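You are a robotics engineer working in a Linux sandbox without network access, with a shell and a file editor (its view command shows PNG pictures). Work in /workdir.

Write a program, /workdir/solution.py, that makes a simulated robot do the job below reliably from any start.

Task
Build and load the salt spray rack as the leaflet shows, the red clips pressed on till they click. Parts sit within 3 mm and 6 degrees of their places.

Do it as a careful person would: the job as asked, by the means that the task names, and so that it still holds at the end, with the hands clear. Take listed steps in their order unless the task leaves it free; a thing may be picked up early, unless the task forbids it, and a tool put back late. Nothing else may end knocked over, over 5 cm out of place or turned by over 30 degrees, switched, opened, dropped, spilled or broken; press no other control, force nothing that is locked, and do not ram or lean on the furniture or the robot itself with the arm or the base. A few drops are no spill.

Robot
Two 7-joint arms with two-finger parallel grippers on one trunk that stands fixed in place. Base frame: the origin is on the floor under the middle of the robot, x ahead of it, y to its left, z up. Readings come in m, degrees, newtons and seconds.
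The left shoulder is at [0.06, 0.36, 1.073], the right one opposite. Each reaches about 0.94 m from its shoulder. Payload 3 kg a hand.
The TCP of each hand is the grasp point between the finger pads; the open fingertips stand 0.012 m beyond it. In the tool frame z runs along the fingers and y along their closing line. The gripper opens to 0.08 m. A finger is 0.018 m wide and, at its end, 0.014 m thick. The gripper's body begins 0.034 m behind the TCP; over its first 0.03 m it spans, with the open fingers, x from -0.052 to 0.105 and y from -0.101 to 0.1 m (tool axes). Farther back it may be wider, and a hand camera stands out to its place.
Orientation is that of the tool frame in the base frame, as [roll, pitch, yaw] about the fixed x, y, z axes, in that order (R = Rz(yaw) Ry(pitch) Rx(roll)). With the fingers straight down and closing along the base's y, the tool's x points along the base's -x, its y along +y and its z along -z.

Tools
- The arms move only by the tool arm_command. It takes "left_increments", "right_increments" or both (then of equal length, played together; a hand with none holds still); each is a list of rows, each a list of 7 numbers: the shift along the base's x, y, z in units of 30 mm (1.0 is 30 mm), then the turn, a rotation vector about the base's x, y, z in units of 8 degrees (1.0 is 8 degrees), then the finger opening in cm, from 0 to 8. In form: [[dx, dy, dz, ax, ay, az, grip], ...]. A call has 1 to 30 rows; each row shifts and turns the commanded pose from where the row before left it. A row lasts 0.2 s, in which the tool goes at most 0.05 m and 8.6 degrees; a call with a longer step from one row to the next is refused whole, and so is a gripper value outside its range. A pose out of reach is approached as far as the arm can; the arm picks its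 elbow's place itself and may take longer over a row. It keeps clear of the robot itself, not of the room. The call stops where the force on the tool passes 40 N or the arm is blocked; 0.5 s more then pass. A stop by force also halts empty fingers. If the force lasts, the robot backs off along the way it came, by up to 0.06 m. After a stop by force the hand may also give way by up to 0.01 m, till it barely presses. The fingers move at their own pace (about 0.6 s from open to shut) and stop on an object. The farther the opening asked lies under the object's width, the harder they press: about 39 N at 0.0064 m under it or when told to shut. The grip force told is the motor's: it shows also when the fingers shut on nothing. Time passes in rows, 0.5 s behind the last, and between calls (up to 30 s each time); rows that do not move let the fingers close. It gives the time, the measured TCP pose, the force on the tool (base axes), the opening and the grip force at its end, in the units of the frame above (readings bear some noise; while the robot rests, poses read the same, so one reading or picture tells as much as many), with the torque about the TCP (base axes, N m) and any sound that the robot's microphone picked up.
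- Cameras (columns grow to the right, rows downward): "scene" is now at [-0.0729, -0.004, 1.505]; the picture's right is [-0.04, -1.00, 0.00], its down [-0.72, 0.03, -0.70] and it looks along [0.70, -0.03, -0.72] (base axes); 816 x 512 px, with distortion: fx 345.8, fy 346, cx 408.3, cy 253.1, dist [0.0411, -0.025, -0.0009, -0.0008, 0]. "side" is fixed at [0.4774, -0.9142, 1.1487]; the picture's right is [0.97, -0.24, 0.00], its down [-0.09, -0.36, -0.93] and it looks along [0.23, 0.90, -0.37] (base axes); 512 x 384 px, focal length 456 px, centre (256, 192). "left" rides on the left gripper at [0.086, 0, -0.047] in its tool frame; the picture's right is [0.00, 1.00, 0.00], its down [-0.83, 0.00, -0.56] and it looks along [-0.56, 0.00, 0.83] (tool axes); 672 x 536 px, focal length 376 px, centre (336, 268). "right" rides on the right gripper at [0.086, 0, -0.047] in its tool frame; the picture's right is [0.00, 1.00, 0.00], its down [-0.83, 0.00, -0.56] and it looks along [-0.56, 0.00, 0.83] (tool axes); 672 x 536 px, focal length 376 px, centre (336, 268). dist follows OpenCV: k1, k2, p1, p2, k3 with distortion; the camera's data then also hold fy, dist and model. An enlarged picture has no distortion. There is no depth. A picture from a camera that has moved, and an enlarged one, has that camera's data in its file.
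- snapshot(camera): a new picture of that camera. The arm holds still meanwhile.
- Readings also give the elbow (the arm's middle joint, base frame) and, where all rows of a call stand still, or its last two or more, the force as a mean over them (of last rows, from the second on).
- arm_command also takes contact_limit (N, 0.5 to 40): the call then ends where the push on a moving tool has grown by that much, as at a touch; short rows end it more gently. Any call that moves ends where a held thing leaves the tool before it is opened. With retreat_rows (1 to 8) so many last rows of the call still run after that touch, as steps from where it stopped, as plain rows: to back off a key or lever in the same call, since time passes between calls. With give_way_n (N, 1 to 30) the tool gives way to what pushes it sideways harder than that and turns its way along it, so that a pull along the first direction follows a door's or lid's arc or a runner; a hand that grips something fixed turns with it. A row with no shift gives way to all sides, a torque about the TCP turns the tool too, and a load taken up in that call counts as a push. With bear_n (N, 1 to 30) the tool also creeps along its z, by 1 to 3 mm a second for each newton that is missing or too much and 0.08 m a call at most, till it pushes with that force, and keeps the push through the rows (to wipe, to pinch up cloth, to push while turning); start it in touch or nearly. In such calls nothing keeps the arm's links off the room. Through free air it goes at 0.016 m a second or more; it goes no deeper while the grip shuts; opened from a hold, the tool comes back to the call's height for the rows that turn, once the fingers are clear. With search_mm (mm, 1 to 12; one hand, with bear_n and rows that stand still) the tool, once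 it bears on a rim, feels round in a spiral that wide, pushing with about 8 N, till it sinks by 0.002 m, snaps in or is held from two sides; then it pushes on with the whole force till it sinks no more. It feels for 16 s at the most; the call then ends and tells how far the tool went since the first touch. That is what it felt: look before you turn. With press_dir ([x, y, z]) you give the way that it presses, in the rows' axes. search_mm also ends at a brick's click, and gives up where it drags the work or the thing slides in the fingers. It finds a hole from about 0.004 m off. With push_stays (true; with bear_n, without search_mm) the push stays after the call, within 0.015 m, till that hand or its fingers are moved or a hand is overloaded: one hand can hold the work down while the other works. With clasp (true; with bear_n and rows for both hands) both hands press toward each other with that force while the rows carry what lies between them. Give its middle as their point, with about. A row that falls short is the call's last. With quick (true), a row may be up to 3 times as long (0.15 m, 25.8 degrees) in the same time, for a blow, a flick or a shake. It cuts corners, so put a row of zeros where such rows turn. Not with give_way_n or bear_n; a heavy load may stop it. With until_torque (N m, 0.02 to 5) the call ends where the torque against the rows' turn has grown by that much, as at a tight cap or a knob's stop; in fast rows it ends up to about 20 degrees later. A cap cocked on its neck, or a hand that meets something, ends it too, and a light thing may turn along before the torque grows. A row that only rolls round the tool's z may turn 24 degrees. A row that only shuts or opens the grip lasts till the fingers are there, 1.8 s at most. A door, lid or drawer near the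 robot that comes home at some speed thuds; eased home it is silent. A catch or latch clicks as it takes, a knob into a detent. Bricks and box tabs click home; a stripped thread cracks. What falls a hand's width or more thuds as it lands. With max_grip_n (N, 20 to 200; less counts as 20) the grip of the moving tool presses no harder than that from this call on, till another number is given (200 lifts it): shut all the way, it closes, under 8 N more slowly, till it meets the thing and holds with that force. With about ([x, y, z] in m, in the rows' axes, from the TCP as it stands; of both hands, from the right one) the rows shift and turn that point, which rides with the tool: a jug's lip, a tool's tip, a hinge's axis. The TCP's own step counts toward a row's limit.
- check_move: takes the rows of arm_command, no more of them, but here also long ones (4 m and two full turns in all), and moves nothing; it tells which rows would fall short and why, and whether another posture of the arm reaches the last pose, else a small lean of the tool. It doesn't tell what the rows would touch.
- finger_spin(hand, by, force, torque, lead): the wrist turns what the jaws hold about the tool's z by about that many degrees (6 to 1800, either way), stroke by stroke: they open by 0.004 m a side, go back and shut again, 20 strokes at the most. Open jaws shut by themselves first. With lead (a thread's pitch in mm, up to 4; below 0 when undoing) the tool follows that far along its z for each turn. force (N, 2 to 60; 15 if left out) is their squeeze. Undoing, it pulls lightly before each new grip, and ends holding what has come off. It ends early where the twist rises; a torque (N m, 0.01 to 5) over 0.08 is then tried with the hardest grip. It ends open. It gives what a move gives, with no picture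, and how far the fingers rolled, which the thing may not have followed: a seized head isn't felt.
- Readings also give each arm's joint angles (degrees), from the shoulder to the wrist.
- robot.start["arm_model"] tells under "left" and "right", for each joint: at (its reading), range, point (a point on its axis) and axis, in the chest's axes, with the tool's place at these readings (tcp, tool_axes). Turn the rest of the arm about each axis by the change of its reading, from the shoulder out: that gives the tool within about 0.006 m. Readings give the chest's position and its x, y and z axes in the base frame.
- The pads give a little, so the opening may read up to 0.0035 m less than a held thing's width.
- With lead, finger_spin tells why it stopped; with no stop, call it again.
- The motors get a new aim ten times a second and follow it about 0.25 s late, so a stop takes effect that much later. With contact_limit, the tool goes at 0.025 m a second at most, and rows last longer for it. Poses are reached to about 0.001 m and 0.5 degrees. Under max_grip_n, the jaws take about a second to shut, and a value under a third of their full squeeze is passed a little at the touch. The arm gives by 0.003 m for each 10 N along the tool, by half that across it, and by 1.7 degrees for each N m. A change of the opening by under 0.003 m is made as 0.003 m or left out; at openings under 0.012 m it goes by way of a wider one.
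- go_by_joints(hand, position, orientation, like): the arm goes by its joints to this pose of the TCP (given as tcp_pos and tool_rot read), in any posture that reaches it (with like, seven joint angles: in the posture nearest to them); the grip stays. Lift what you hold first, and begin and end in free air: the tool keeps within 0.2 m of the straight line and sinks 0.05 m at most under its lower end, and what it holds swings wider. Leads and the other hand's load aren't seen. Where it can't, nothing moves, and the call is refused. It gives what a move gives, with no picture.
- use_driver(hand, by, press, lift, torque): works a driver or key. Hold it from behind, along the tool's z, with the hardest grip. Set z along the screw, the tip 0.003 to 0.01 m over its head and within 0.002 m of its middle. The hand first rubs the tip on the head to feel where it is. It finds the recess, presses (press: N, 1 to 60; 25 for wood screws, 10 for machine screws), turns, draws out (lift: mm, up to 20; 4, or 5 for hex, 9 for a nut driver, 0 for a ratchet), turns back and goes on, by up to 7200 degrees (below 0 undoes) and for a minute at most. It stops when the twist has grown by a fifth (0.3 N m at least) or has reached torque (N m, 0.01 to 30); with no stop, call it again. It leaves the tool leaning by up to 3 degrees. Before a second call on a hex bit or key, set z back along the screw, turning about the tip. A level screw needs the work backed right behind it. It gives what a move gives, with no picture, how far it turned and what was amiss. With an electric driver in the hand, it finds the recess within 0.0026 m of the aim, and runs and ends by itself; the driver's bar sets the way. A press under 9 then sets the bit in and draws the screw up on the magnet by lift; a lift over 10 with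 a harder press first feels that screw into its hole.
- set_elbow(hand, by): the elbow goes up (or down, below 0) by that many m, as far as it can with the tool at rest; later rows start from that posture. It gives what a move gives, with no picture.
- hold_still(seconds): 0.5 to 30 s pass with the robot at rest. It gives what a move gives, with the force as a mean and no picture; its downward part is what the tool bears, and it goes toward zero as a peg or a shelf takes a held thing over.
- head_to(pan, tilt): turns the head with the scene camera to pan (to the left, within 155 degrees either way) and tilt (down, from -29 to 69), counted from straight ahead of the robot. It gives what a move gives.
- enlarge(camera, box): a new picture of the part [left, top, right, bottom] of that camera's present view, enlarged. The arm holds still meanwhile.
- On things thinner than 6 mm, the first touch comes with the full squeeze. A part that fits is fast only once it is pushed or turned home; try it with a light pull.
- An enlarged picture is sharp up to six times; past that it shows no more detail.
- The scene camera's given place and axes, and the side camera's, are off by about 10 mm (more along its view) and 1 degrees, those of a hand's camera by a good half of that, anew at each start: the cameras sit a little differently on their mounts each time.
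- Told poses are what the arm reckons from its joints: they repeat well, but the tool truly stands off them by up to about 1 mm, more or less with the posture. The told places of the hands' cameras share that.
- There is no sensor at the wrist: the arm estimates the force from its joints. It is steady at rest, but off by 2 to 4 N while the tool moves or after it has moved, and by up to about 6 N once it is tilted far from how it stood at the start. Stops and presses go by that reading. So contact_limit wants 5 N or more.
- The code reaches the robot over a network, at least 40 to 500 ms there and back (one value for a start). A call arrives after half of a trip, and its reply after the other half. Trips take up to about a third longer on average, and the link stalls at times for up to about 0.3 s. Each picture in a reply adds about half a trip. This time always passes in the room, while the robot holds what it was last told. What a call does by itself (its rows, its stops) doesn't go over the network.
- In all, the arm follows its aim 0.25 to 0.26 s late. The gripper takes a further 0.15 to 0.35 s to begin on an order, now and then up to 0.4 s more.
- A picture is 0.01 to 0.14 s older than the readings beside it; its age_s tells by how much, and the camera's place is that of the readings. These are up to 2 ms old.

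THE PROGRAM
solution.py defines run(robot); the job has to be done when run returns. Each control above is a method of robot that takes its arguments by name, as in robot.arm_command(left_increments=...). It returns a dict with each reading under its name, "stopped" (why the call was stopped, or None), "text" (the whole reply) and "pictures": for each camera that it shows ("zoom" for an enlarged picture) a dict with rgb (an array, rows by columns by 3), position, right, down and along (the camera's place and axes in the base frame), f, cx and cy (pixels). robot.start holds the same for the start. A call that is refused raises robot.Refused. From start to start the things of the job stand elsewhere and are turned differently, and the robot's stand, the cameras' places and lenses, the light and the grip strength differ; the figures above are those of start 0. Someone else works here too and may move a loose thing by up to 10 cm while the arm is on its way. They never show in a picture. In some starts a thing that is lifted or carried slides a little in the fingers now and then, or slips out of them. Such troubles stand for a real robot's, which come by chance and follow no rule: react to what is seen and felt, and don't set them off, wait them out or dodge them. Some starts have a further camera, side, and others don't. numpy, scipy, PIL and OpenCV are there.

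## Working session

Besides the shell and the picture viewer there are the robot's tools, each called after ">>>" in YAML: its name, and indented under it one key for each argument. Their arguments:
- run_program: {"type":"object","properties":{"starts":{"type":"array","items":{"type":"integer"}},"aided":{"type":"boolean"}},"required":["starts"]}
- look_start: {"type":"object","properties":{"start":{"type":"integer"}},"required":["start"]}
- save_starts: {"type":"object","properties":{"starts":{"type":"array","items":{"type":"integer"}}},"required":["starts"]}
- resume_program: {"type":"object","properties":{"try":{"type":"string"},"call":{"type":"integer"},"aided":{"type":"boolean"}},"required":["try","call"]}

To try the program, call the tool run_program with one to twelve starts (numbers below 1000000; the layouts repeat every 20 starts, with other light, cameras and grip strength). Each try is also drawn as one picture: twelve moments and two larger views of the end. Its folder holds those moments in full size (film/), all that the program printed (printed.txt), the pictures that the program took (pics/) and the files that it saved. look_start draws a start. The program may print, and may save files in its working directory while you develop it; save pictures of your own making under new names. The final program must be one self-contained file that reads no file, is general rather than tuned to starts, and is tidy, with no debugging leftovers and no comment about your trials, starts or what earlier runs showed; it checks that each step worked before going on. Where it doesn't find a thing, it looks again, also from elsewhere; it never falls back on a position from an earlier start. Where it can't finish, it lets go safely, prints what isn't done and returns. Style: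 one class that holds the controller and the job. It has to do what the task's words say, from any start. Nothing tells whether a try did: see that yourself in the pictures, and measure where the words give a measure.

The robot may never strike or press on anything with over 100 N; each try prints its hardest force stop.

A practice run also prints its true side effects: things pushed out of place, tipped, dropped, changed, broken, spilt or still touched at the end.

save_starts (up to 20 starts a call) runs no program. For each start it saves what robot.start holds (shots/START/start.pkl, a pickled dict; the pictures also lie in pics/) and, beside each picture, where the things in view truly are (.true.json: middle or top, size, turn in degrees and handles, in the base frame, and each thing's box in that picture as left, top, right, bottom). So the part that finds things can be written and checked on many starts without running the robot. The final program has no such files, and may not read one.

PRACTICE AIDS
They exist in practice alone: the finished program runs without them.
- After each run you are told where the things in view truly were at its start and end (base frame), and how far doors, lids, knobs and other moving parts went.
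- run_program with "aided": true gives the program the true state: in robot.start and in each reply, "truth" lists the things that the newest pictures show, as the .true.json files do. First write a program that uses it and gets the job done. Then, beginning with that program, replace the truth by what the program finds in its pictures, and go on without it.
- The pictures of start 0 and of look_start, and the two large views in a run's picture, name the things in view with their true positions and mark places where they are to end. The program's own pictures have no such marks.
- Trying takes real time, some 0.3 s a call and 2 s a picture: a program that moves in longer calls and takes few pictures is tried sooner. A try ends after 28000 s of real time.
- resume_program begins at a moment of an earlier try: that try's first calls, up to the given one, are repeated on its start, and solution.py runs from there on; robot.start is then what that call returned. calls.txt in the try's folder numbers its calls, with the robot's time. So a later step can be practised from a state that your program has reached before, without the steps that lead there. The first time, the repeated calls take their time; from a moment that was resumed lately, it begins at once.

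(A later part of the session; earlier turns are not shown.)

```bash
cd /workdir; cat src/h_plan.py; cat src/g_kinds.py
```

```text
# ---------------------------------------------------------------------------------------------
# Planning: which hand and which grip take a part from where it lies to its seat
# ---------------------------------------------------------------------------------------------

WIDE_OPEN = 0.08
REGRIP_COST, OUT_OF_GRASP = 6, 105
BENCH_FRONT, BENCH_SIDE = 0.22, 0.6


def make_room(things, base, snags=()):
    """Maps of the heights of some things on the bench, as they are and with growing margins.
    snags: the tool poses at which moves have failed."""
    heights = height_map(things, base[2, 3])
    return Record(base=base, snags=snags, bare=heights,
                  tight=widened(heights, 2), loose=widened(heights, 7), wide=widened(heights, 22))


def brink(base, points):
    """The risk that a part which falls at some points leaves the bench: 1 at its edge."""
    x, y, _ = np.moveaxis(carry(inverse(base), points), -1, 0)
    return np.exp(-np.minimum(BENCH_FRONT + x, BENCH_SIDE - np.abs(y)) / 0.05)


def ways(kind, grips, gives, up):
    """The tool poses and costs, by twin, give and grip, of all ways to put a hand on a part."""
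    square = kind.twins[:, None, None] @ grips.tools
    pads, slopes = pose((square @ PAD)[..., :3, 3]), gives[:, None]
    tools = pads @ turn(unit(np.cross(square[..., :3, 1], up)), slopes) @ inverse(pads) @ square
    return tools, np.broadcast_to(grips.costs + (slopes / 5) ** 2, tools.shape[:3])


def squared(where, grip, share):
    """A part's pose in the tool's frame once the closing pads have centred it for a grip, and
    turned it a share of the way to it."""
    closing, pads = where[:3, :3] @ grip[:3, 1], PAD[:3, 3]
    square = PAD @ turn(unit(np.cross(closing, Y)), share * np.arccos(min(closing[1], 1)) / DEG) @ inverse(PAD) @ where
    return pose(Y * (pads - (square @ grip @ PAD)[:3, 3])) @ square


def lift_needed(room, tools, openings):
    """How much higher the hand has to be to keep clear of things, and to keep well clear."""
    fingers, palm = carry(tools, finger_points(openings)), carry(tools, PALM_POINTS)
    return (np.maximum(0.7 * MM - headroom(room.tight, fingers), 4 * MM - headroom(room.loose, palm)),
            np.maximum(-headroom(room.loose, fingers), 10 * MM - headroom(room.wide, palm)))


def least_openings(form, axes, tools, widths):
    """How wide the fingers must open to come straight down over a part (infinite if they cannot)."""
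    alone, openings = pose((0.8, 0, 0), axes), np.full(len(tools), np.inf)
    room = make_room([Record(shape=form, pose=alone)], pose(-Z))
    for extra in np.array([8, 12, 17, 24, 32, 44]) * MM:
        left = np.flatnonzero(np.isinf(openings) & (widths + extra <= WIDE_OPEN))
        left = left[lift_needed(room, alone @ tools[left], widths[left] + extra - 1.5 * MM)[0] <= 0]
        openings[left] = widths[left] + extra
    return openings


def within_reach(arm, tools):
    return norm(carry(tools, -0.207 * Z) - arm.points[0]) < 0.81


def posture_cost(arm, room, tools):
    """The strain of an arm at some tool poses, how near its wrist comes to things, and how like
    they are to those that have failed."""
    joints, strain = solve_arm(arm, tools)
    for snag in room.snags:
        closing, fingers = (norm(np.cross(tools[:, :3, k], snag[:3, k])) for k in (1, 2))
        apart = norm(tools[:, :2, 3] - snag[:2, 3])
        strain += 9 * np.exp(-(apart / 0.02) ** 2 - (closing / 0.4) ** 2 - (fingers / 0.5) ** 2)
    spare = headroom(room.wide, wrist_points(arm, joints))
    return strain + np.where(spare > 5 * MM, 2 * np.exp(-spare.clip(0) / 0.02), np.inf)


def rate(arm, room, kind, grips, gives, places, lift):
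    """All ways in which a hand has the room and the reach to hold a part at one of some places,
    if need be staying higher by up to lift. The places differ by a shift and a turn about z."""
    tools, costs = ways(kind, grips, gives, places[0][2, :3])
    lean = np.arccos(np.clip(-(places[0] @ tools)[..., 2, 2], -1, 1)) / DEG
    twin, give, grip = np.nonzero(lean < 68)
    tools, costs = tools[twin, give, grip], (costs + (lean / 35) ** 2)[twin, give, grip]
    place, way = np.nonzero(within_reach(arm, places[:, None] @ tools))
    openings = grips.openings[grip]
    unset = np.unique(way[np.isinf(openings[way])])
    openings[unset] = least_openings(kind.shape, places[0][:3, :3], tools[unset], grips.widths[grip[unset]])
    place, way = (a[np.isfinite(openings[way])] for a in (place, way))
    needed, wanted = lift_needed(room, places[place] @ tools[way], openings[way])
    place, way, needed, wanted = (a[needed <= lift] for a in (place, way, needed.clip(0), wanted))
    at, cost = pose(np.outer(needed, Z)) @ places[place] @ tools[way], costs[way]
    if len(way):
        cost = cost + posture_cost(arm, room, at) + np.sqrt(needed / MM) + 1.5 * (wanted > needed + 2 * MM)
    return Record(cost=cost, tool=at, place=place, twin=twin[way], give=gives[give[way]], grip=grip[way],
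                  opening=openings[way], lift=needed)


def cheapest(options, extra=0):
    """The best one of some rated ways, or None."""
    costs = options.cost + extra
    if not np.isfinite(costs).any():
        return None
    best = costs.argmin()
    return Record(**{**{key: values[best] for key, values in vars(options).items()}, "cost": costs[best]})


def least_by(groups, count, costs):
    least = np.full(count, np.inf)
    np.minimum.at(least, groups, costs)
    return least


def rate_taking(arm, room, thing):
    """The ways to take a part. Those in which a finger hardly gets down to it cost more."""
    kind, height = thing.kind, np.ptp(carry(thing.pose, thing.shape.corners)[:, 2])
    options = rate(arm, room, kind, kind.grips, kind.gives, thing.pose[None], min(5 * MM, 0.7 * MM + 0.35 * height))
    short = options.lift + kind.grips.widths[options.grip] / 2 * np.abs(np.sin(options.give * DEG))
    options.cost += np.maximum(0, short / MM - 4) ** 2
    return options


def rate_seating(arm, room, kind, grips, seat):
    options = rate(arm, room, kind, grips, kind.gives[:3], seat[None], kind.drop)
    options.cost += np.abs(options.give)
    return options


def rate_parking(arm, room, kind, grips, lot):
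    return rate(arm, room, kind, grips, kind.gives[:1], lot.places, lot.drop)


def parking_lots(arms, room, thing, seat):
    """Good free places on the bench to put a part down on its way to a seat, in groups that lie
    alike. Without a seat they are well away from where the part lay."""
    kind, form, base, lots = thing.kind, thing.shape, room.base, []
    spots = np.array(list(product(range(-180, 150, 15), range(-540, 541, 20), [0]))) * MM
    at, yaws = carry(base, spots), np.arange(0, 360, 30)
    apart = norm(at - middle_of(thing))
    detour = 12 * np.exp(-(apart / 0.1) ** 2) + apart if seat is None else 2 * (apart + norm(at - seat[:3, 3]))
    far = [(np.maximum(0, norm((at - arm.points[0])[:, :2]) - 0.62) / 0.07) ** 2 for arm in arms.values()]
    for rest, rest_cost in zip(kind.rests, kind.rest_costs):
        lying = rest @ pose(-(form.low + form.high) / 2)
        lying[2, 3] -= lowest(form, lying)
        alike = (np.abs((lying @ kind.twins)[:, 2, :3] - lying[2, :3]).max(1) < 0.01).sum()
        places = base @ pose(spots) @ turn(Z, yaws[yaws < 360 / alike])[:, None] @ lying
        points = carry(places, sparse(form.edges.at, 10 * MM))
        floor = ground(room.bare, points).min(-1)
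        places[..., 2, 3] += floor - base[2, 3]
        costs = REGRIP_COST + rest_cost + detour + 8 * brink(base, points).max(-1) \
            + 1.5 * (ground(room.wide, points).max(-1) > floor + MM) + (floor > base[2, 3] + MM)
        costs[(ground(room.loose, points).max(-1) > floor + MM) | (floor > base[2, 3] + 10 * MM)] = np.inf
        chosen = sorted({(i, k) for i, row in enumerate(costs) for strain in (*far, sum(far))
                         for k in spread_out(at, row + strain, 4)})
        if chosen:
            chosen = tuple(np.transpose(chosen))
            lots.append(Record(places=places[chosen], costs=costs[chosen],
                               drop=5 * MM if lying[2, 3] < 12 * MM else MM))
    return lots


def spread_out(spots, costs, count):
    """Yields the indices of some cheap spots that are not next to each other."""
    for _ in range(count):
        if np.isfinite(costs.min()):
            yield costs.argmin()
            costs = np.where(norm(spots - spots[costs.argmin()]) < 0.06, np.inf, costs)


def onward_costs(arms, room, kind, seat, lots):
    """For each hand and grip, what it costs to get a part to its seat from there, by way of some
    lots if need be; without a seat, to one of the lots. Notes the same for the lots' places."""
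    count, onward = len(kind.grips.costs), {}
    for hand in HANDS:
        onward[hand] = np.full(count, np.inf)
        if seat is not None:
            options = rate_seating(arms[hand], room, kind, kind.grips, seat)
            onward[hand] = least_by(options.grip, count, options.cost)
    holds = [(lot, hand, rate_parking(arms[hand], room, kind, kind.grips, lot)) for lot in lots for hand in HANDS]
    for lot in lots:
        lot.onward = lot.costs + (0 if seat is None else np.inf)
    for _ in range(4):
        for lot, hand, hold in holds:
            leaving = least_by(hold.place, len(lot.places), hold.cost + onward[hand][hold.grip])
            lot.onward = np.minimum(lot.onward, lot.costs + leaving)
        for lot, hand, hold in holds:
            onward[hand] = np.minimum(onward[hand], least_by(hold.grip, count, hold.cost + lot.onward[hold.place]))
    return onward


def plan_taking(arms, room, thing, seat):
    """The hand and the grip with which to start a part toward its seat, or None."""
    taking = {hand: rate_taking(arms[hand], room, thing) for hand in HANDS}
    for relay in (False, True):
        onward = onward_costs(arms, room, thing.kind, seat, parking_lots(arms, room, thing, seat) if relay else [])
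        moves = [Record(hand=hand, thing=thing, **vars(best)) for hand in HANDS
                 if (best := cheapest(taking[hand], onward[hand][taking[hand].grip]))]
        move = min(moves, key=lambda m: m.cost, default=None)
        if move and move.cost < 2 * REGRIP_COST or not any(np.isfinite(t.cost).any() for t in taking.values()):
            break
    return move


def is_held_by_shank(held):
    return held.thing.shape is BOLT and held.width < HEAD_WIDTH * MM


def is_held_well(held):
    """Whether a held part's pose is known well enough to seat it. It takes more after each setback."""
    return held.share + 0.2 * is_held_by_shank(held) > 0.52 + 0.12 * held.setbacks


def plan_putting(arms, room, held, seat):
    """Where and how to put down a held part: in its seat, or at a place on its way there. Or None."""
    kind, arm = held.thing.kind, arms[held.hand]
    grip = Record(tools=inverse(held.pose)[None], widths=kind.grips.widths[[held.grip]],
                  openings=kind.grips.openings[[held.grip]], costs=np.zeros(1))
    moves = []
    if seat is not None and is_held_well(held) and (best := cheapest(rate_seating(arm, room, kind, grip, seat))):
        moves.append(Record(seated=True, goal=seat, **vars(best)))
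    if not moves or moves[0].cost > 2 * REGRIP_COST:
        lots = parking_lots(arms, room, held.thing, seat)
        onward_costs(arms, room, kind, seat, lots)
        for lot in lots:
            options = rate_parking(arm, room, kind, grip, lot)
            if best := cheapest(options, np.minimum(lot.onward, 99 + lot.costs)[options.place]):
                moves.append(Record(seated=False, goal=lot.places[best.place], **vars(best)))
    return min(moves, key=lambda m: m.cost, default=None)


def dragged(thing, spots, strokes):
    """The poses that a part goes through when some spots of it are drawn along by some strokes."""
    middle = middle_of(thing)
    spread = 1.5 * (norm((carry(thing.pose, thing.shape.skin) - middle)[:, :2]) ** 2).mean()
    step, moves = strokes / 6, [pose(np.broadcast_to(middle, spots.shape))]
    for _ in range(6):
        lever = (moves[-1][:, :3, :3] @ ((spots - middle) * (1, 1, 0))[..., None])[..., 0]
        spin = np.cross(lever, step) / (spread + norm(lever) ** 2)[:, None]
        axes = (turn(Z, spin[:, 2] / DEG) @ moves[-1])[:, :3, :3]
        moves.append(pose(moves[-1][:, :3, 3] + step - np.cross(spin, lever), axes))
    return np.array(moves) @ pose(-middle) @ thing.pose


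def shoving_cost(room, swept, lengths):
    """How badly a part would shove other things, or rub them along, on each of some drags."""
    levels = np.maximum(swept[..., 2], room.base[2, 3]) + 2 * MM
    deep = [(ground(-widened(-room.bare, depth), swept) > levels).any(-1) for depth in (2, 7, 13, 21)]
    rubs = (ground(room.bare, swept) > room.base[2, 3] + 2 * MM).any(-1)
    return lengths * (150 * deep[0].mean(0) + 100 * rubs.mean(0)) + np.dot((1, 3, 6, 30), np.any(deep, 1))


def level_steps(count, least, most):
    """Random horizontal vectors with lengths in a range."""
    return turn(Z, RANDOM.uniform(0, 360, count))[:, :3, 0] * RANDOM.uniform(least, most, (count, 1))


def presses(arm, room, thing):
    """Random spots on top of a part, and poses in which the shut fingers can press on them."""
    count, skin, own = 12000, carry(thing.pose, thing.shape.skin), height_map([thing], 0)
    tops = skin[(skin[:, 2] > ground(own, skin) - MM) & (skin[:, 2] < 3 * MM - ground(widened(-own, 3), skin))]
    spots = RANDOM.choice(tops if len(tops) else skin[[skin[:, 2].argmax()]], count)
    tools = tool_pose(np.zeros(3), level_steps(count, 0, 55 * DEG), RANDOM.uniform(-np.pi, np.pi, count))
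    tips = carry(tools, box(18, 29, (12, 12)) * MM)
    tools[:, :3, 3] = spots - tips[np.arange(count), tips[..., 2].argmin(1)]
    good = np.flatnonzero(within_reach(arm, tools))[:3000]
    good = good[headroom(own, carry(tools[good], np.r_[finger_points(0), PALM_POINTS])) > -1.5 * MM]
    good = good[lift_needed(room, tools[good], 0)[0] <= 0]
    good = good[np.isfinite(posture_cost(arm, room, tools[good]))] if len(good) else good
    return spots[good], tools[good]


def rate_dragging(arm, room, thing):
    """Random strokes of the shut fingers, pressed on top of a part."""
    spots, tools = presses(arm, room, thing)
    if not len(spots):
        return Record(cost=np.zeros(0))
    some, strokes = RANDOM.integers(len(spots), size=4000), level_steps(4000, 0.02, 0.16)
    spots, tools, shifts = spots[some], tools[some], np.linspace(0, strokes, 7)
    sinking = Z * np.clip(spots[:, 2:] - room.base[2, 3] - 13 * MM, 0, 14 * MM)
    blocked = np.any([lift_needed(room, pose(shift - sinking) @ tools, 0)[0] > 0 for shift in shifts[2:]], 0)
    poses = dragged(thing, spots, strokes)
    swept = carry(poses, sparse(thing.shape.edges.at, 8 * MM))
    nearest = norm((swept[-1] - arm.points[0])[..., :2]).min(-1)
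    cost = sum(shoving_cost(room, points[1:], norm(strokes)) for points in (swept, swept[0] + shifts[:, :, None])) \
        + 12 * brink(room.base, swept[-1]).max(-1) + 20 * norm(strokes) + 200 * np.maximum(0, nearest - 0.77) \
        + sum(posture_cost(arm, room, pose(shift) @ tools) for shift in shifts[[0, -1]]) / 3
    return Record(cost=np.where(blocked, np.inf, cost), tool=tools, stroke=strokes, result=poses[-1])


def come_to_rest(room, thing, move):
    """The part as it will lie after a drag, which tips it over if it stands on a narrow side."""
    skin, where = carry(thing.pose, thing.shape.skin), move.result
    headings = turn(Z, np.arange(0, 360, 2))[:, :3, 0]
    widths = np.ptp(skin @ headings.T, axis=0) + (headings @ unit(move.stroke) < 0.8)
    if np.ptp(skin[:, 2]) > 1.5 * widths.min():
        middle, tipping = middle_of(thing), turn(np.cross(Z, headings[widths.argmin()]), 90)
        where = pose(middle + move.stroke) @ tipping @ pose(-middle) @ thing.pose
    where = levelled(thing.kind, where)
    where[2, 3] -= headroom(room.bare, carry(where, thing.shape.edges.at)).clip(0)
    return Record(kind=thing.kind, shape=thing.shape, pose=where)


def taking_cost(arms, room, thing):
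    return min((1.5 * rate_taking(arm, room, thing).cost).min(initial=OUT_OF_GRASP) for arm in arms.values())


def plan_dragging(arms, room, thing):
    """A stroke that drags or tips a part to where it is easier to take, or None."""
    best = None
    for hand, arm in arms.items():
        options = rate_dragging(arm, room, thing)
        for _ in range(600):
            move = cheapest(options)
            if not move or best and move.cost > best.cost:
                break
            options.cost[distance(thing.shape, options.result, move.result) < 0.015] = np.inf
            move.cost += taking_cost(arms, room, come_to_rest(room, thing, move))
            if not best or move.cost < best.cost:
                best = Record(hand=hand, thing=thing, **vars(move))
    return best


# ---------------------------------------------------------------------------------------------
# Kinds of things: how they look, how they can lie, how they can be held, and where they belong
# ---------------------------------------------------------------------------------------------

PAD = pose(3 * MM * Z)
UPRIGHT = np.eye(4)[None]
GENTLE_GRIP, FULL_GRIP = 20, 200
HEAD_WIDTH = 18


def pinches(closing, toward, width, spots, leans, cost=0, opening=np.inf):
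    """Grips that close along one axis of a part and come from another, leaning by some degrees.
    The pads' foremost corner gets to one of the spots. Each is a tool pose, a width, a cost and,
    where only one will do, an opening."""
    square = pose(axes=np.array([np.cross(closing, toward), closing, toward]).T)
    return [(pose((np.array(spot) - toward * 9 * (np.cos(lean * DEG) + abs(np.sin(lean * DEG)))) * MM)
             @ square @ turn(Y, lean) @ inverse(PAD), width * MM, cost, opening * MM)
            for spot in spots for lean in leans]


def askew(grips, height, angle, cost):
    """Some grips across a rim at a height, with the closing line out of the rim's plane."""
    return [(at_mm(0, 0, height) @ turn(X, side * angle) @ at_mm(0, 0, -height) @ tool, width, cost, opening)
            for tool, width, _, opening in grips for side in (-1, 1)]


def half_turns(height):
    return np.r_[UPRIGHT, at_mm(0, 0, height / 2) @ turn(np.eye(3), 180) @ at_mm(0, 0, -height / 2)]


def fixture(name, form, colour, sure, blocks_view=True):
    """A thing that stays where it is. sure: the likeness from which on a find is not in doubt."""
    return Record(name=name, shape=form, colour=colour, count=1, rests=UPRIGHT, fixture=True, sure=sure,
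                  blocks_view=blocks_view)


def part(name, form, colour, count, twins, grips, rests, depth, host=None, drop=1.5, squeeze=FULL_GRIP,
         gives=(0,), lookalikes=(), perches=()):
    """twins: the turns that leave it looking the same. rests: the ways it can lie, each with the
    cost of putting it down so. depth: how far it goes into its seat. host: the kind of part that
    the seat is in. drop: how far it may slide down there by itself. squeeze: the hardest grip it
    takes. gives: by how many degrees the closing line may slope, as the part yields to the grip.
    lookalikes: poses that it is easily mistaken for. perches: poses in which it can hang over its seat."""
    tools, widths, costs, openings = map(np.array, zip(*grips))
    return Record(name=name, shape=form, colour=colour, count=count, fixture=False, blocks_view=True,
                  twins=twins, grips=Record(tools=tools, widths=widths, costs=costs, openings=openings),
                  rests=np.array([r for r, _ in rests]), rest_costs=[c for _, c in rests],
                  depth=depth * MM, host=host, drop=drop * MM, squeeze=squeeze,
                  gives=np.array(gives), lookalikes=lookalikes, perches=perches)


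def bolt(finish, colour):
    on_shank = [grip for x, y, _ in np.swapaxes(turn(Z, range(0, 60, 10))[:, :3, :3], 1, 2)
                for grip in pinches(y, x, 11.8, [4.5 * x + 29 * Z], range(-60, 61, 10), 2)]
    return part(finish + " bolt", BOLT, colour, 2, turn(Z, np.arange(0, 360, 60)),
                pinches(Y, -Z, HEAD_WIDTH, [(0, 0, 42)], range(-50, 51, 5)) + on_shank,
                [(np.eye(4), 6), (turn(X, 86), 1), (turn(X, 180), np.inf)], 45, BARS, drop=34)


TENS = range(-60, 61, 10)
YIELDS = [0, -4, 4, -8, 8, -12, 12]
TWOFOLD, ROUND = turn(Z, [0, 180]), turn(Z, np.arange(0, 360, 15))

RACK_BASE = fixture("base", BASE, "grey", 1, blocks_view=False)
BOARDS = [fixture("specimen board", SPECIMEN_BOARD, "wood", 1.33, blocks_view=False),
          fixture("frame board", FRAME_BOARD, "wood", 1.13, blocks_view=False)]
CLUTTER = [fixture("leaflet", LEAFLET, "cream", 1.26), fixture("tub", TUB, "cream", 1.03),
           fixture("rag", RAG, "yellow", 0.9)]

CHEEKS = part("cheek", CHEEK, "blue", 2, TWOFOLD,
              pinches(Y, -Z, 8, [(0, 0, 46)], TENS) + pinches(Y, -Z, 8, [(-30, 0, 40), (30, 0, 40)], TENS, 1)
              + [grip for s in (-1, 1) for grip in
                 pinches(s * X, Y, 35, [(0, 3.3, 72)], s * np.array([-45, -30, 40, 50, 60]), 4, 38)
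                 + pinches(s * X, Y, 35, [(0, 3.3, 73.6)], s * np.array([0, 30]), 4, 38)
                 + pinches(s * Z, Y, 75, [(0, 3.3, 37.5)], range(-45, 46, 15), 2, 80)],
              [(np.eye(4), 3), (turn(X, 90), 0)], 17, lookalikes=[at_mm(0, 0, 6), at_mm(0, 0, -6)])
BARS = part("bar", BAR, "white", 2, half_turns(12),
            [grip for y in (0, -25, 25, -45, 45, -68, 68, -94, 94)
             for grip in pinches(X, -Z, 26, [(0, y, 1.5)], range(-50, 51, 10), (y / 45) ** 2 + 8 * (abs(y) > 80))],
            [(np.eye(4), 0), (turn(Y, 90), np.inf)], 12, CHEEKS, drop=5,
            gives=YIELDS + [-18, 18, -24, 24, -30, 30],
            lookalikes=[at_mm(0, y, 0) for y in (-20, -10, 10, 20)],
            perches=[at_mm(0, 0, 12), *(at_mm(0, 0, 6) @ turn(X, [-4, 4]))])
CLIPS = part("clip", CLIP, "red", 2, TWOFOLD,
             pinches(Y, -Z, 15.6, [(0, 0, 4)], range(-60, 61, 5))
             + pinches(Y, -Z, 15.6, [(-8, 0, 4), (8, 0, 4)], (-45, -40, 40, 45), 0.5)
             + pinches(Y, -Z, 15.6, [(-27, 0, 10.5), (27, 0, 10.5)], TENS, 5)
             + pinches(Y, Z, 15.6, [(x, 0, 18.3) for x in (-27, 0, 27)], TENS)
             + pinches(Y, Z, 15.6, [(0, 0, 12), (0, 0, 7)], (-20, 0, 20), 2)
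             + [grip for closing in (Z, -Z) for y, cost in ((6.3, 0), (1, 2))
                for grip in pinches(closing, Y, 10.6, [(-27, y, 14.5), (27, y, 14.5)], TENS, cost)],
             [(np.eye(4), 1), (turn(X, 90), 0), (turn(X, 180), 0), (turn(Y, 90), 2)], 9.2, CHEEKS, gives=YIELDS,
             lookalikes=[half_turns(29)[1], *(at_mm(x, 0, 0) for x in (-21, -14, -7, 7, 14, 21))])
ZINC, YELLOW, BLACK = bolt("zinc", "steel"), bolt("yellow", "yellow"), bolt("black", "black")
PANELS = part("panel", PANEL, "mirror", 1, half_turns(70), pinches(Y, -Z, 50, [(0, 0, 47)], TENS)
              + [grip for s in (-1, 1) for grip in pinches(s * Y, X, 50, [(0.3, 0, 45)], range(-20, 21, 5), 8)],
              [(np.eye(4), np.inf), (turn(Y, 90), 0)], 16.3, squeeze=GENTLE_GRIP)
COLLECTORS = part("collector", COLLECTOR, "cream", 1, ROUND, pinches(Y, -Z, 32, [(0, 0, 37)], range(-130, 131, 10)),
                  [(np.eye(4), 0), (turn(X, 90), 4)], 15, squeeze=GENTLE_GRIP, lookalikes=[half_turns(60)[1]])
FUNNELS = part("funnel", FUNNEL, "orange", 1, ROUND, pinches(Y, -Z, 56, [(0, 0, 47)], range(-130, 131, 10))
               + askew(pinches(Y, X, 56, [(9, 0, 57)], TENS), 57, 25, 6) + pinches(Y, X, 10, [(3.5, 0, 12)], TENS, 4),
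               [(np.eye(4), 4), (turn(X, 67), 2), (turn(X, 180), np.inf)], 34.7, COLLECTORS, squeeze=GENTLE_GRIP,
               gives=(0, -5, 5))
FRAME_PARTS = [CHEEKS, BARS, CLIPS]
PARTS = FRAME_PARTS + [FUNNELS, PANELS, COLLECTORS, YELLOW, BLACK, ZINC]

# The leaflet's steps: for each, the kinds of part and their seats on the base.
BAR_SEATS = [at_mm(28 + x, 0, PLATE + 63) for x in (NOTCH, -NOTCH)]
STEPS = [[(CHEEKS, seat) for seat in CHEEK_SEATS[::-1]],
         [(BARS, seat) for seat in BAR_SEATS],
         [(CLIPS, seat @ at_mm(0, 0, 75 - 9.2)) for seat in CHEEK_SEATS[::-1]],
         [(kind, seat @ at_mm(0, y * HOLE_PITCH, 12 - 45))
          for seat in BAR_SEATS for kind, y in ((ZINC, 1), (YELLOW, 0), (BLACK, -1))],
         [(PANELS, PANEL_SEAT)],
         [(COLLECTORS, COLLECTOR_SEAT)],
         [(FUNNELS, COLLECTOR_SEAT @ at_mm(0, 0, 60 - 34.7))]]

# Where the boards keep their parts.
HOMES = [(CHEEKS, FRAME_BOARD, at_mm(-65, y, 8)) for y in (20, 85)] + [(PANELS, SPECIMEN_BOARD, at_mm(35, -68, 8))]
```

```bash
cd /workdir/dev; cat ck.py; cat t25.py; cat t50.py; cat ov.py; cat tail_dev.py; tail -30 ../runs/041_start163/log.txt | cut -c1-260
```

```text
from p1 import *
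from ov import rundir, KINDS, getview
SEATS=[s for step in STEPS for _,s in step]
def fromck(r,n=None):
    run=rundir(r); n=n or max(int(os.path.basename(f)[2:-4]) for f in glob.glob(run+'/ck*.pkl'))
    d=pickle.load(open(f'{run}/ck{n}.pkl','rb')); b=RackBuilder(Fake(d['start0']))
    b.things=[Record(kind=KINDS[k],shape=KINDS[k].shape,pose=p,seat=None if i is None else SEATS[i]) for k,p,i in d['things']]; b.base=b.things[0]; b.bench=d['bench']
    b.lenses={h:Record(**{'zoom':0.0,**l}) for h,l in d['lenses'].items()}; b.search=lambda kind:None
    return b
def why(b,t,hand,top=5):
    k=t.kind; room=b.room(t); arm=b.arms[hand]
    tools,costs=ways(k,k.grips,k.gives,t.pose[2,:3])
    lean=np.arccos(np.clip(-(t.pose@tools)[...,2,2],-1,1))/DEG
    tw,gi,gr=np.nonzero(lean<68); T=tools[tw,gi,gr]; s0=' %s %s at %s up %s: lean ok %d'%(hand,k.name,np.round(t.pose[:3,3],3),np.round(t.pose[2,:3],2),len(T))
    if not len(T): print(s0); return
    j,s=solve_arm(arm,t.pose@T); ok=np.isfinite(s); s0+=' reach ok %d'%ok.sum()
    tw,gi,gr,T,s,j=tw[ok],gi[ok],gr[ok],T[ok],s[ok],j[ok]
    op=least_openings(k.shape,t.pose[:3,:3],T,k.grips.widths[gr]); ok=np.isfinite(op); print(s0,' own ok',ok.sum())
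    tw,gi,gr,T,s,op,j=tw[ok],gi[ok],gr[ok],T[ok],s[ok],op[ok],j[ok]
    if not len(T): return
    nd,_=lift_needed(room,t.pose@T,op); spare=headroom(room.wide, wrist_points(arm, j))
    for i in np.argsort(nd)[:top]: print('  need %.1f op %.0f give %s grip at %s lean %.0f strain %.1f spare %.0f'%(nd[i]*1000,op[i]*1000,k.gives[gi[i]],np.round((T[i]@PAD)[:3,3]*1000),lean[tw[i],gi[i],gr[i]],s[i],spare[i]*1000))
    o=rate_taking(arm,room,t); print('  finite',np.isfinite(o.cost).sum(),len(o.cost),np.round(np.sort(o.cost)[:5],1))
def near(b,name,xy): return min([t for t in b.things if t.kind.name==name],key=lambda t:norm(t.pose[:2,3]-xy))
def topmap(b,scale=0.9):
    H=height_map(b.things,b.bench)-b.bench; c=np.rint((b.base.pose[:2,3]-MAP_CORNER)/MM).astype(int)
    im=cv2.applyColorMap(np.clip(np.sqrt(H/0.1)*255,0,255).astype(np.uint8),cv2.COLORMAP_TURBO)[c[0]-260:c[0]+300,max(0,c[1]-680):c[1]+680][::-1,::-1]
    return cv2.resize(im,None,fx=scale,fy=scale)
"""t25.py RUN ck kind n... : candidates for a kind in logged views"""
from ck import *
import time
r,ck,name=sys.argv[1:4]; b=fromck(r,int(ck)); run=rundir(r)
views=[getview(run,int(n))[0] for n in sys.argv[4:]]
kind=KINDS[name]; b.things=[t for t in b.things if t.kind is not kind or t.seat is not None]
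views=[without(v,b.things) for v in views]; t0=time.time()
for score,where in b.candidates(kind,views,[t for t in b.things if t.kind.blocks_view and (t.kind.fixture or os.environ.get("M"))]):
    print('%.2f'%score,np.round(carry(where,(kind.shape.low+kind.shape.high)/2),3),np.round(where[:3,2],2),'%.0fs'%(time.time()-t0))
"""t50.py RUN ck n...: all things of a checkpoint drawn in views"""
from ck import *
from off import draw,tile,S
r,ck=sys.argv[1:3]; b=fromck(r,int(ck)); run=rundir(r); ims=[]
for n in sys.argv[3:]:
    v,d,_,_=getview(run,int(n)); v.lens=b.lenses[d['hand']]; v.camera=v.told@v.lens.pose
    im=draw(S,v,[(t.shape,t.pose) for t in b.things]); cv2.putText(im,n,(5,20),0,0.7,(0,255,255),2); ims.append(im)
tile(ims,3 if len(ims)>4 else 2,'/workdir/tmp/a.png',0.75 if len(ims)>4 else 1)
for t in b.things: print(t.kind.name,np.round(middle_of(t),3),np.round(t.pose[:3,2],2),round(np.degrees(np.arctan2(t.pose[1,0],t.pose[0,0]))))
"""ov.py RUN n1 n2 ... : overlays of logged views"""
from off import *
KINDS={k.name:k for k in BOARDS+CLUTTER+PARTS+[RACK_BASE]}
def getview(run,n):
    while not os.path.exists(f"{run}/v{n}.pkl"): n+=1
    d=pickle.load(open(f'{run}/v{n}.pkl','rb')); rgb=cv2.imread(f'{run}/v{n}.png')[...,::-1].copy()
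    v=make_view(dict(d['pic'],rgb=rgb),Record(**{'zoom':0.0,**d['lenses'][d['hand']]})); v.raw=rgb
    v.fingers=[Record(shape=FINGER,pose=p) for p in d['fingers']]
    things=[Record(kind=KINDS[k],shape=KINDS[k].shape,pose=p,seat=s) for k,p,s in d['things']]
    fits=[]
    if os.path.exists(f'{run}/v{n}.fits'):
        with open(f'{run}/v{n}.fits','rb') as f:
            while True:
                try: fits.append(pickle.load(f))
                except EOFError: break
    return v,d,things,fits
def rundir(r): return sorted(glob.glob(f'/workdir/runs/{r}*'))[0]
if __name__=='__main__':
    run=rundir(sys.argv[1]); ims=[]
    for n in sys.argv[2:]:
        v,d,things,fits=getview(run,int(n))
        im=draw(S,v,[(KINDS[k].shape,p) for w,k,p in fits if w!='base'] if fits else [(t.shape,t.pose) for t in things if not t.kind.fixture])
        cv2.putText(im,n+' '+' '.join(w for w,_,_ in fits),(5,20),0,0.7,(0,255,255),2); ims.append(im)
    tile(ims,3 if len(ims)>4 else 2,'/workdir/tmp/a.png',0.75 if len(ims)>4 else 1)
import pickle, time, os, json, traceback
CFG=json.load(open('/workdir/tmp/cfg.json'))
KINDS={k.name:k for k in BOARDS+CLUTTER+PARTS+[RACK_BASE]}
SEATS=[s for step in STEPS for _,s in step]
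LOG=open('log.txt','w')
def log(*a,show=False):
    print(*a,file=LOG,flush=True)
    if show: print(*a)
def fmt(d): return '%s %s'%(np.round(d[:3]*1000,1),np.round(d[3:]/DEG,1))
class Wrap:
    def __init__(s,robot,n=0): s.r=robot; s.n=n; s.start=robot.start; s.Refused=robot.Refused; s.pic=None; s.truth=None
    def __getattr__(s,name):
        f=getattr(s.r,name)
        def call(**k):
            r=f(**k); s.n+=1
            if r.get('truth'): s.truth=r['truth']
            if name=='enlarge': s.pic=r['pictures']['zoom']
            else:
                h='left' if 'left_increments' in k or k.get('hand')=='left' else 'right'
                extra=[l for l in r['text'].split('\n') if not l.startswith(('left_','right_','left ','right ','time','chest','head'))]
                log('  #%d %.0fs %s %s n=%d %s'%(s.n,r['time'],name[:5],h[0],len(k.get(h+'_increments',[])),{a:b for a,b in k.items() if 'incre' not in a} or ''),'pos',r[h+'_tcp_pos'],'F',r[h+'_wrist_force'],'op',r[h+'_opening'],'gf',r[h+'_grasp_force'],'j',np.round(r[h+'_joint angles']).astype(int).tolist(),'|',(r['stopped'] or '')[:110],r.get('heard',''),' '.join(e for e in extra if 'stop' not in e and 'heard' not in e)[:300])
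            return r
        return call
class Dev(RackBuilder):
    def snap(s):
        return dict(things=[(t.kind.name,t.pose,None if t.seat is None else [i for i,q in enumerate(SEATS) if q is t.seat][0]) for t in s.things if hasattr(t,'kind')],
            lenses={h:dict(vars(l)) for h,l in s.lenses.items()},offsets=dict(s.offsets),jaws=dict(s.jaws),working=s.working,bench=s.bench,sizes=s.sizes,last_seen=dict(s.last_seen),
            homes=s.homes,held=s.held and s.held.pose,n=s.robot.n,start0=s.start0)
    def unsnap(s,d):
        s.things=[Record(kind=KINDS[n],shape=KINDS[n].shape,pose=p,seat=None if i is None else SEATS[i]) for n,p,i in d['things']]; s.base=s.things[0]
        s.lenses={h:Record(**{'zoom':0.0,**l}) for h,l in d['lenses'].items()}
        for k in('offsets','jaws','working','bench','sizes','last_seen'): setattr(s,k,d[k])
        s.homes=d.get('homes') or {b.kind.name:middle_of(b) for b in s.boards()}
    def checkpoint(s):
        pickle.dump(s.snap(),open('ck%d.pkl'%s.robot.n,'wb')); log('CHECKPOINT',s.robot.n)
    def look(s,hand,points=None):
        v=super().look(hand,points); v.n=s.robot.n
        d=s.snap(); d.pop('start0'); pic=dict(s.robot.pic); rgb=pic.pop('rgb')
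        cv2.imwrite('v%d.png'%v.n,rgb[...,::-1])
        pickle.dump(dict(d,pic=pic,hand=hand,fingers=[f.pose for f in v.fingers],truth=s.robot.truth),open('v%d.pkl'%v.n,'wb'))
        log('  #%d look %s off %s'%(v.n,hand[0],fmt(s.offsets[hand])))
        return v
    def note(s,what,*a):
        if what=='recheck':
            if a[3]<0.6 or a[0].kind.fixture: log('   recheck %s share %.2f moved %s'%(a[0].kind.name,a[3],fmt(between(a[0].pose,a[2]))))
        elif what in('confirm','held','base','host','sits'):
            t,v,where,share=a[:4]; ref=a[4] if len(a)>4 else t.pose; c=pose((t.shape.low+t.shape.high)/2)
            log('   %s %s share %.2f moved %s'%(what,t.kind.name,share,fmt(between(ref@c,where@c))))
            pickle.dump((what,t.kind.name,where),open('v%d.fits'%v.n,'ab'))
        elif what in('take','put'):
            m=a[0]
            if what=='take' and m.act.__name__=='drag':
                log('DRAG',m.hand[0],m.thing.kind.name,'cost %.0f'%m.cost,np.round(m.tool[:3,3],3),np.round(m.stroke*1000),'l%.0f'%(norm(lean_and_twist(m.tool)[0])/DEG)); return
            log(what.upper(),m and '%s %s cost %.1f lean %.0f give %s lift %.1f open %.0f at %s'%(getattr(m,'hand',''),m.thing.kind.name if what=='take' else 'seat' if m.seated else 'park',m.cost,norm(lean_and_twist(m.tool)[0])/DEG,m.give,m.lift*1000,m.opening*1000,np.round(m.tool[:3,3],3)))
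        elif what=='crossed':
            if a[1]>0.003: log('   crossed miss %.0f mm'%(a[1]*1000),show=a[1]>0.008)
        elif what=='inserted': log('   inserted short %.1f miss %s'%(a[0]*1000,fmt(a[1])))
        else: log(what.upper(),'#%d'%s.robot.n,*a,show=True)
    luck=None; carrying=False
    def put(s):
        s.carrying=True
        try: super().put()
        finally: s.carrying=False
    def cross(s,hand,goal,opening=None):
        if s.luck is None: s.luck=np.random.default_rng(int(abs(s.start0['left_tcp_pos'][0])*1e4+s.focals['left']*100)+CFG.get('seed',0)); s.drops={}
        if s.held and s.carrying:
            name=s.held.thing.kind.name; s.carrying=False
            if s.luck.random()<CFG.get('drop',{}).get(name.split()[-1],0)*0.5**s.drops.get(name,0):
                s.drops[name]=s.drops.get(name,0)+1
                route=s.route(hand,goal,0); k=int(s.luck.random()*len(route))
                rows=s.line(s.tool(hand),route[0],0.03)+[p for a,b in zip(route[:k],route[1:k+1]) for p in s.line(a,b,0.04)]
                s.drive(hand,rows+rows[-1:]); s.set_jaws(hand,min(0.08,s.opening(hand)+0.008)); s.drive(hand,[s.tool(hand)]*2); s.set_jaws(hand,0)
                log('DROPPED',name,np.round(s.tool(hand)[:3,3],3),'op',s.opening(hand),show=True)
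                raise Setback('test drop')
        return super().cross(hand,goal,opening)
    def survey(s):
        if s.base is None:
            super().survey(); log('survey done, missing',[k.name for k in KINDS.values() if s.missing(k)],show=True); log('zoom',[round(l.zoom*100,2) for l in s.lenses.values()],fmt(between(np.eye(4),s.base.pose)))
    def choose(s,seats):
        s.checkpoint()
        if len(s.seated())>=CFG.get('stop',99): raise Stuck('stop')
        return super().choose(seats)
    def do_step(s,step):
        if [i for i,q in enumerate(STEPS) if q is step][0] not in CFG.get('skip',[]): super().do_step(step)
    def inspect(s):
        s.checkpoint()
        return super().inspect() or bool(CFG.get('skip'))
def run(robot):
    t0=time.time()
    ck=CFG.get('resume') and 'arm_model' not in robot.start or CFG.get('force')
    if ck:
        d=pickle.load(open(CFG['resume'],'rb')); w=Wrap(robot,d['n']); w.start=d['start0']
        b=Dev(w); b.start0=d['start0']; b.unsnap(d); b.homes={k:v+np.array(CFG.get('homes',{}).get(k,0)) for k,v in b.homes.items()}; b.state=robot.start if 'left_tcp_pos' in robot.start else w.hold_still(seconds=0.5)
    else:
        b=Dev(Wrap(robot)); b.start0={k:v for k,v in robot.start.items() if k!='pictures'}
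        b.start0['pictures']={k:dict(rgb=np.zeros(p['rgb'].shape[:2]+(0,)),f=p['f']) for k,p in robot.start['pictures'].items()}
    try: b.build()
    except Stuck as e: log('STUCK',e,show=True)
    except Exception: log(traceback.format_exc(),show=True)
    b.finish()
    if b.doubts: log(b.doubts,show=True)
    log('seated %d of 15, calls %d, sim %.0f s, real %.0f s'%(sum(t.seat is not None for t in b.things if hasattr(t,'seat')),b.robot.n,b.state['time'],time.time()-t0),show=True)
  #322 730s go_by l n=0 {'hand': 'left', 'position': [0.6301, 0.3598, 1.0129], 'orientation': [180.0, 0.0, 120.00000000000001], 'like': [-0.0005065833681112528, 7.224386248968463, 0.00011051136917309426, 118.31647352030998, 0.0031830658904855127, 54.4453957011
  #323 736s arm_c l n=26  pos [0.601, 0.0023, 0.83] F [-0.9, -0.2, -0.5] op 0.0201 gf 0.1 j [17, 35, 18, 114, 69, 18, 51] |   
  #324 738s arm_c l n=5  pos [0.6024, 0.0021, 0.7918] F [-1.1, -3.6, 1.7] op 0.0201 gf 0.0 j [16, 40, 19, 111, 72, 17, 46] |   
  #325 look l off [0.4 0.1 0.4] [-0.1 -0.1  0.1]
   confirm black bolt share 0.86 moved [1.8 2.3 0.4] [ 1.2 -0.2  0.2]
  #326 741s arm_c l n=9 {'contact_limit': 7} pos [0.6037, 0.0047, 0.7596] F [0.3, -2.0, 2.7] op 0.0201 gf 0.0 j [16, 45, 19, 108, 73, 14, 43] | stopped in row 9 (left hand): the force on the tool changed by as much as was asked; the commanded pose now li  
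  #327 742s arm_c l n=1 {'max_grip_n': 200} pos [0.6037, 0.0047, 0.7596] F [0.3, -1.7, 2.5] op 0.0105 gf 34.6 j [16, 45, 19, 108, 73, 14, 43] |   
  #328 745s arm_c l n=10  pos [0.604, 0.0047, 0.8096] F [-1.2, -3.4, -2.4] op 0.0105 gf 34.4 j [17, 38, 17, 112, 69, 17, 50] |   
  #329 look l off [ 0.4 -0.2  0. ] [-0.1  0.   0. ]
   held black bolt share 0.68 moved [0.  0.1 0.1] [1.5 0.  0.1]
PUT  seat cost 8.3 lean 49 give 0 lift 29.1 open 29 at [ 0.732 -0.045  0.844]
  #330 747s arm_c l n=26  pos [0.7004, -0.0486, 0.8896] F [-0.8, -2.7, 1.8] op 0.0 gf 26.7 j [34, 42, -3, 90, 27, 32, 62] | stopped in row 7 (left hand): the held thing left the tool; the commanded pose is now the measured one  
SETBACK #330 the hand was stopped on its way
  #331 749s arm_c l n=5  pos [0.7001, -0.0485, 0.9196] F [0.3, -0.8, -0.6] op 0.0 gf 26.2 j [35, 39, -4, 90, 26, 35, 64] |   
CHECKPOINT 331
  #332 754s arm_c l n=23  pos [0.4191, 0.4491, 1.0729] F [0.5, -0.3, -0.1] op 0.0 gf 26.4 j [12, -35, -24, 149, -15, 64, -61] |   
  #333 758s go_by r n=0 {'hand': 'right', 'position': [0.6301, -0.36019999999999996, 1.0129], 'orientation': [180.0, 0.0, 120.00000000000001], 'like': [0.0075816141058297135, 7.235070302386383, 0.0004097347720853617, 118.32316020928614, 0.0016367142148435935, 
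  #334 762s arm_c r n=15  pos [0.6883, -0.0234, 0.95] F [-0.8, -0.1, 2.1] op 0.0801 gf 0.2 j [18, 37, 10, 84, 7, 60, 86] |   
  #335 763s arm_c r n=3  pos [0.6888, -0.0236, 0.9441] F [0.1, 0.0, 1.7] op 0.0801 gf 0.1 j [17, 37, 10, 85, 7, 59, 85] |   
  #336 look r off [-0.3 -1.4  0.1] [-0.1 -0.1  0. ]
  #337 768s arm_c r n=20  pos [0.6617, -0.1088, 0.9339] F [-0.2, -0.9, 2.0] op 0.0801 gf 0.1 j [0, 28, 25, 104, -14, 50, -26] |   
  #338 look r off [-0.2 -0.6  0.1] [-0.1 -0.1  0.1]
  #339 772s arm_c r n=15  pos [0.7601, -0.0866, 0.9323] F [0.2, -1.8, 0.0] op 0.0801 gf 0.0 j [-2, 53, 37, 68, -29, 70, -113] |   
  #340 look r off [-0.1 -0.9  0.2] [-0. -0.  0.]
   recheck specimen board share 0.90 moved [-0.2 -0.3  0.2] [-0.   0.1  0. ]
   recheck frame board share 0.66 moved [-0.3 -1.7 -0.5] [-0.   0.1  0.1]
STUCK no black bolt can be found and taken
  #341 781s arm_c r n=30  pos [0.4214, -0.4506, 1.0725] F [0.3, -0.3, 3.0] op 0.0801 gf 0.1 j [-37, -33, 21, 149, 12, 64, 35] |   
  #342 783s arm_c l n=4  pos [0.4202, 0.4504, 1.0726] F [1.0, -1.5, 0.0] op 0.0 gf 26.4 j [12, -35, -24, 149, -15, 64, -62] |   
seated 11 of 15, calls 342, sim 783 s, real 1218 s
```

```bash
cd /workdir/dev; OMP_NUM_THREADS=1 M=1 python t25.py 041_start163 331 "black bolt" 336 338 340 2>&1 | tail -30; ls ../runs/041_start163 | tail -30; ls ../runs/041_start163/pics | tail
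```

```text
0.16 [ 0.411 -0.028  0.769] [-0.13  0.05  0.99] 0s
0.17 [ 0.446 -0.039  0.772] [-0.09 -0.05  0.99] 0s
0.18 [ 0.431 -0.035  0.766] [-0.03 -0.07  1.  ] 0s
0.04 [ 0.475 -0.045  0.769] [ 0.43 -0.13  0.89] 0s
0.28 [0.496 0.102 0.749] [ 0.88 -0.41  0.23] 1s
0.85 [ 0.883 -0.     0.746] [-0.57  0.82  0.1 ] 1s
0.85 [ 0.883 -0.     0.746] [-0.57  0.82  0.1 ] 1s
0.51 [0.507 0.13  0.757] [-0.92  0.31 -0.26] 1s
0.14 [0.567 0.07  0.787] [-0.12  0.97 -0.23] 1s
0.31 [ 0.521 -0.356  0.766] [0.22 0.88 0.42] 1s
0.15 [ 0.426 -0.033  0.732] [-0.98  0.22  0.  ] 1s
0.27 [0.539 0.074 0.848] [ 0.41 -0.9   0.17] 2s
0.09 [0.539 0.024 0.848] [ 0.38 -0.91  0.18] 2s
0.18 [ 0.44  -0.037  0.77 ] [ 0.13 -0.11  0.98] 2s
0.20 [0.507 0.115 0.752] [ 0.84 -0.42  0.34] 2s
0.10 [ 0.462 -0.042  0.767] [-0.34  0.06 -0.94] 2s
0.84 [ 0.883 -0.     0.746] [-0.57  0.81  0.1 ] 2s
0.44 [0.437 0.142 0.791] [-0.35  0.92 -0.17] 2s
v48.pkl
v48.png
v54.fits
v54.pkl
v54.png
v58.fits
v58.pkl
v58.png
v6.pkl
v6.png
v61.fits
v61.pkl
v61.png
v70.fits
v70.pkl
v70.png
v8.pkl
v8.png
v81.fits
v81.pkl
v81.png
v85.fits
v85.pkl
v85.png
v93.fits
v93.pkl
v93.png
v97.fits
v97.pkl
v97.png
367_zoom.json
367_zoom.png
371_zoom.json
371_zoom.png
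379_zoom.json
379_zoom.png
381_zoom.json
381_zoom.png
383_zoom.json
383_zoom.png
```

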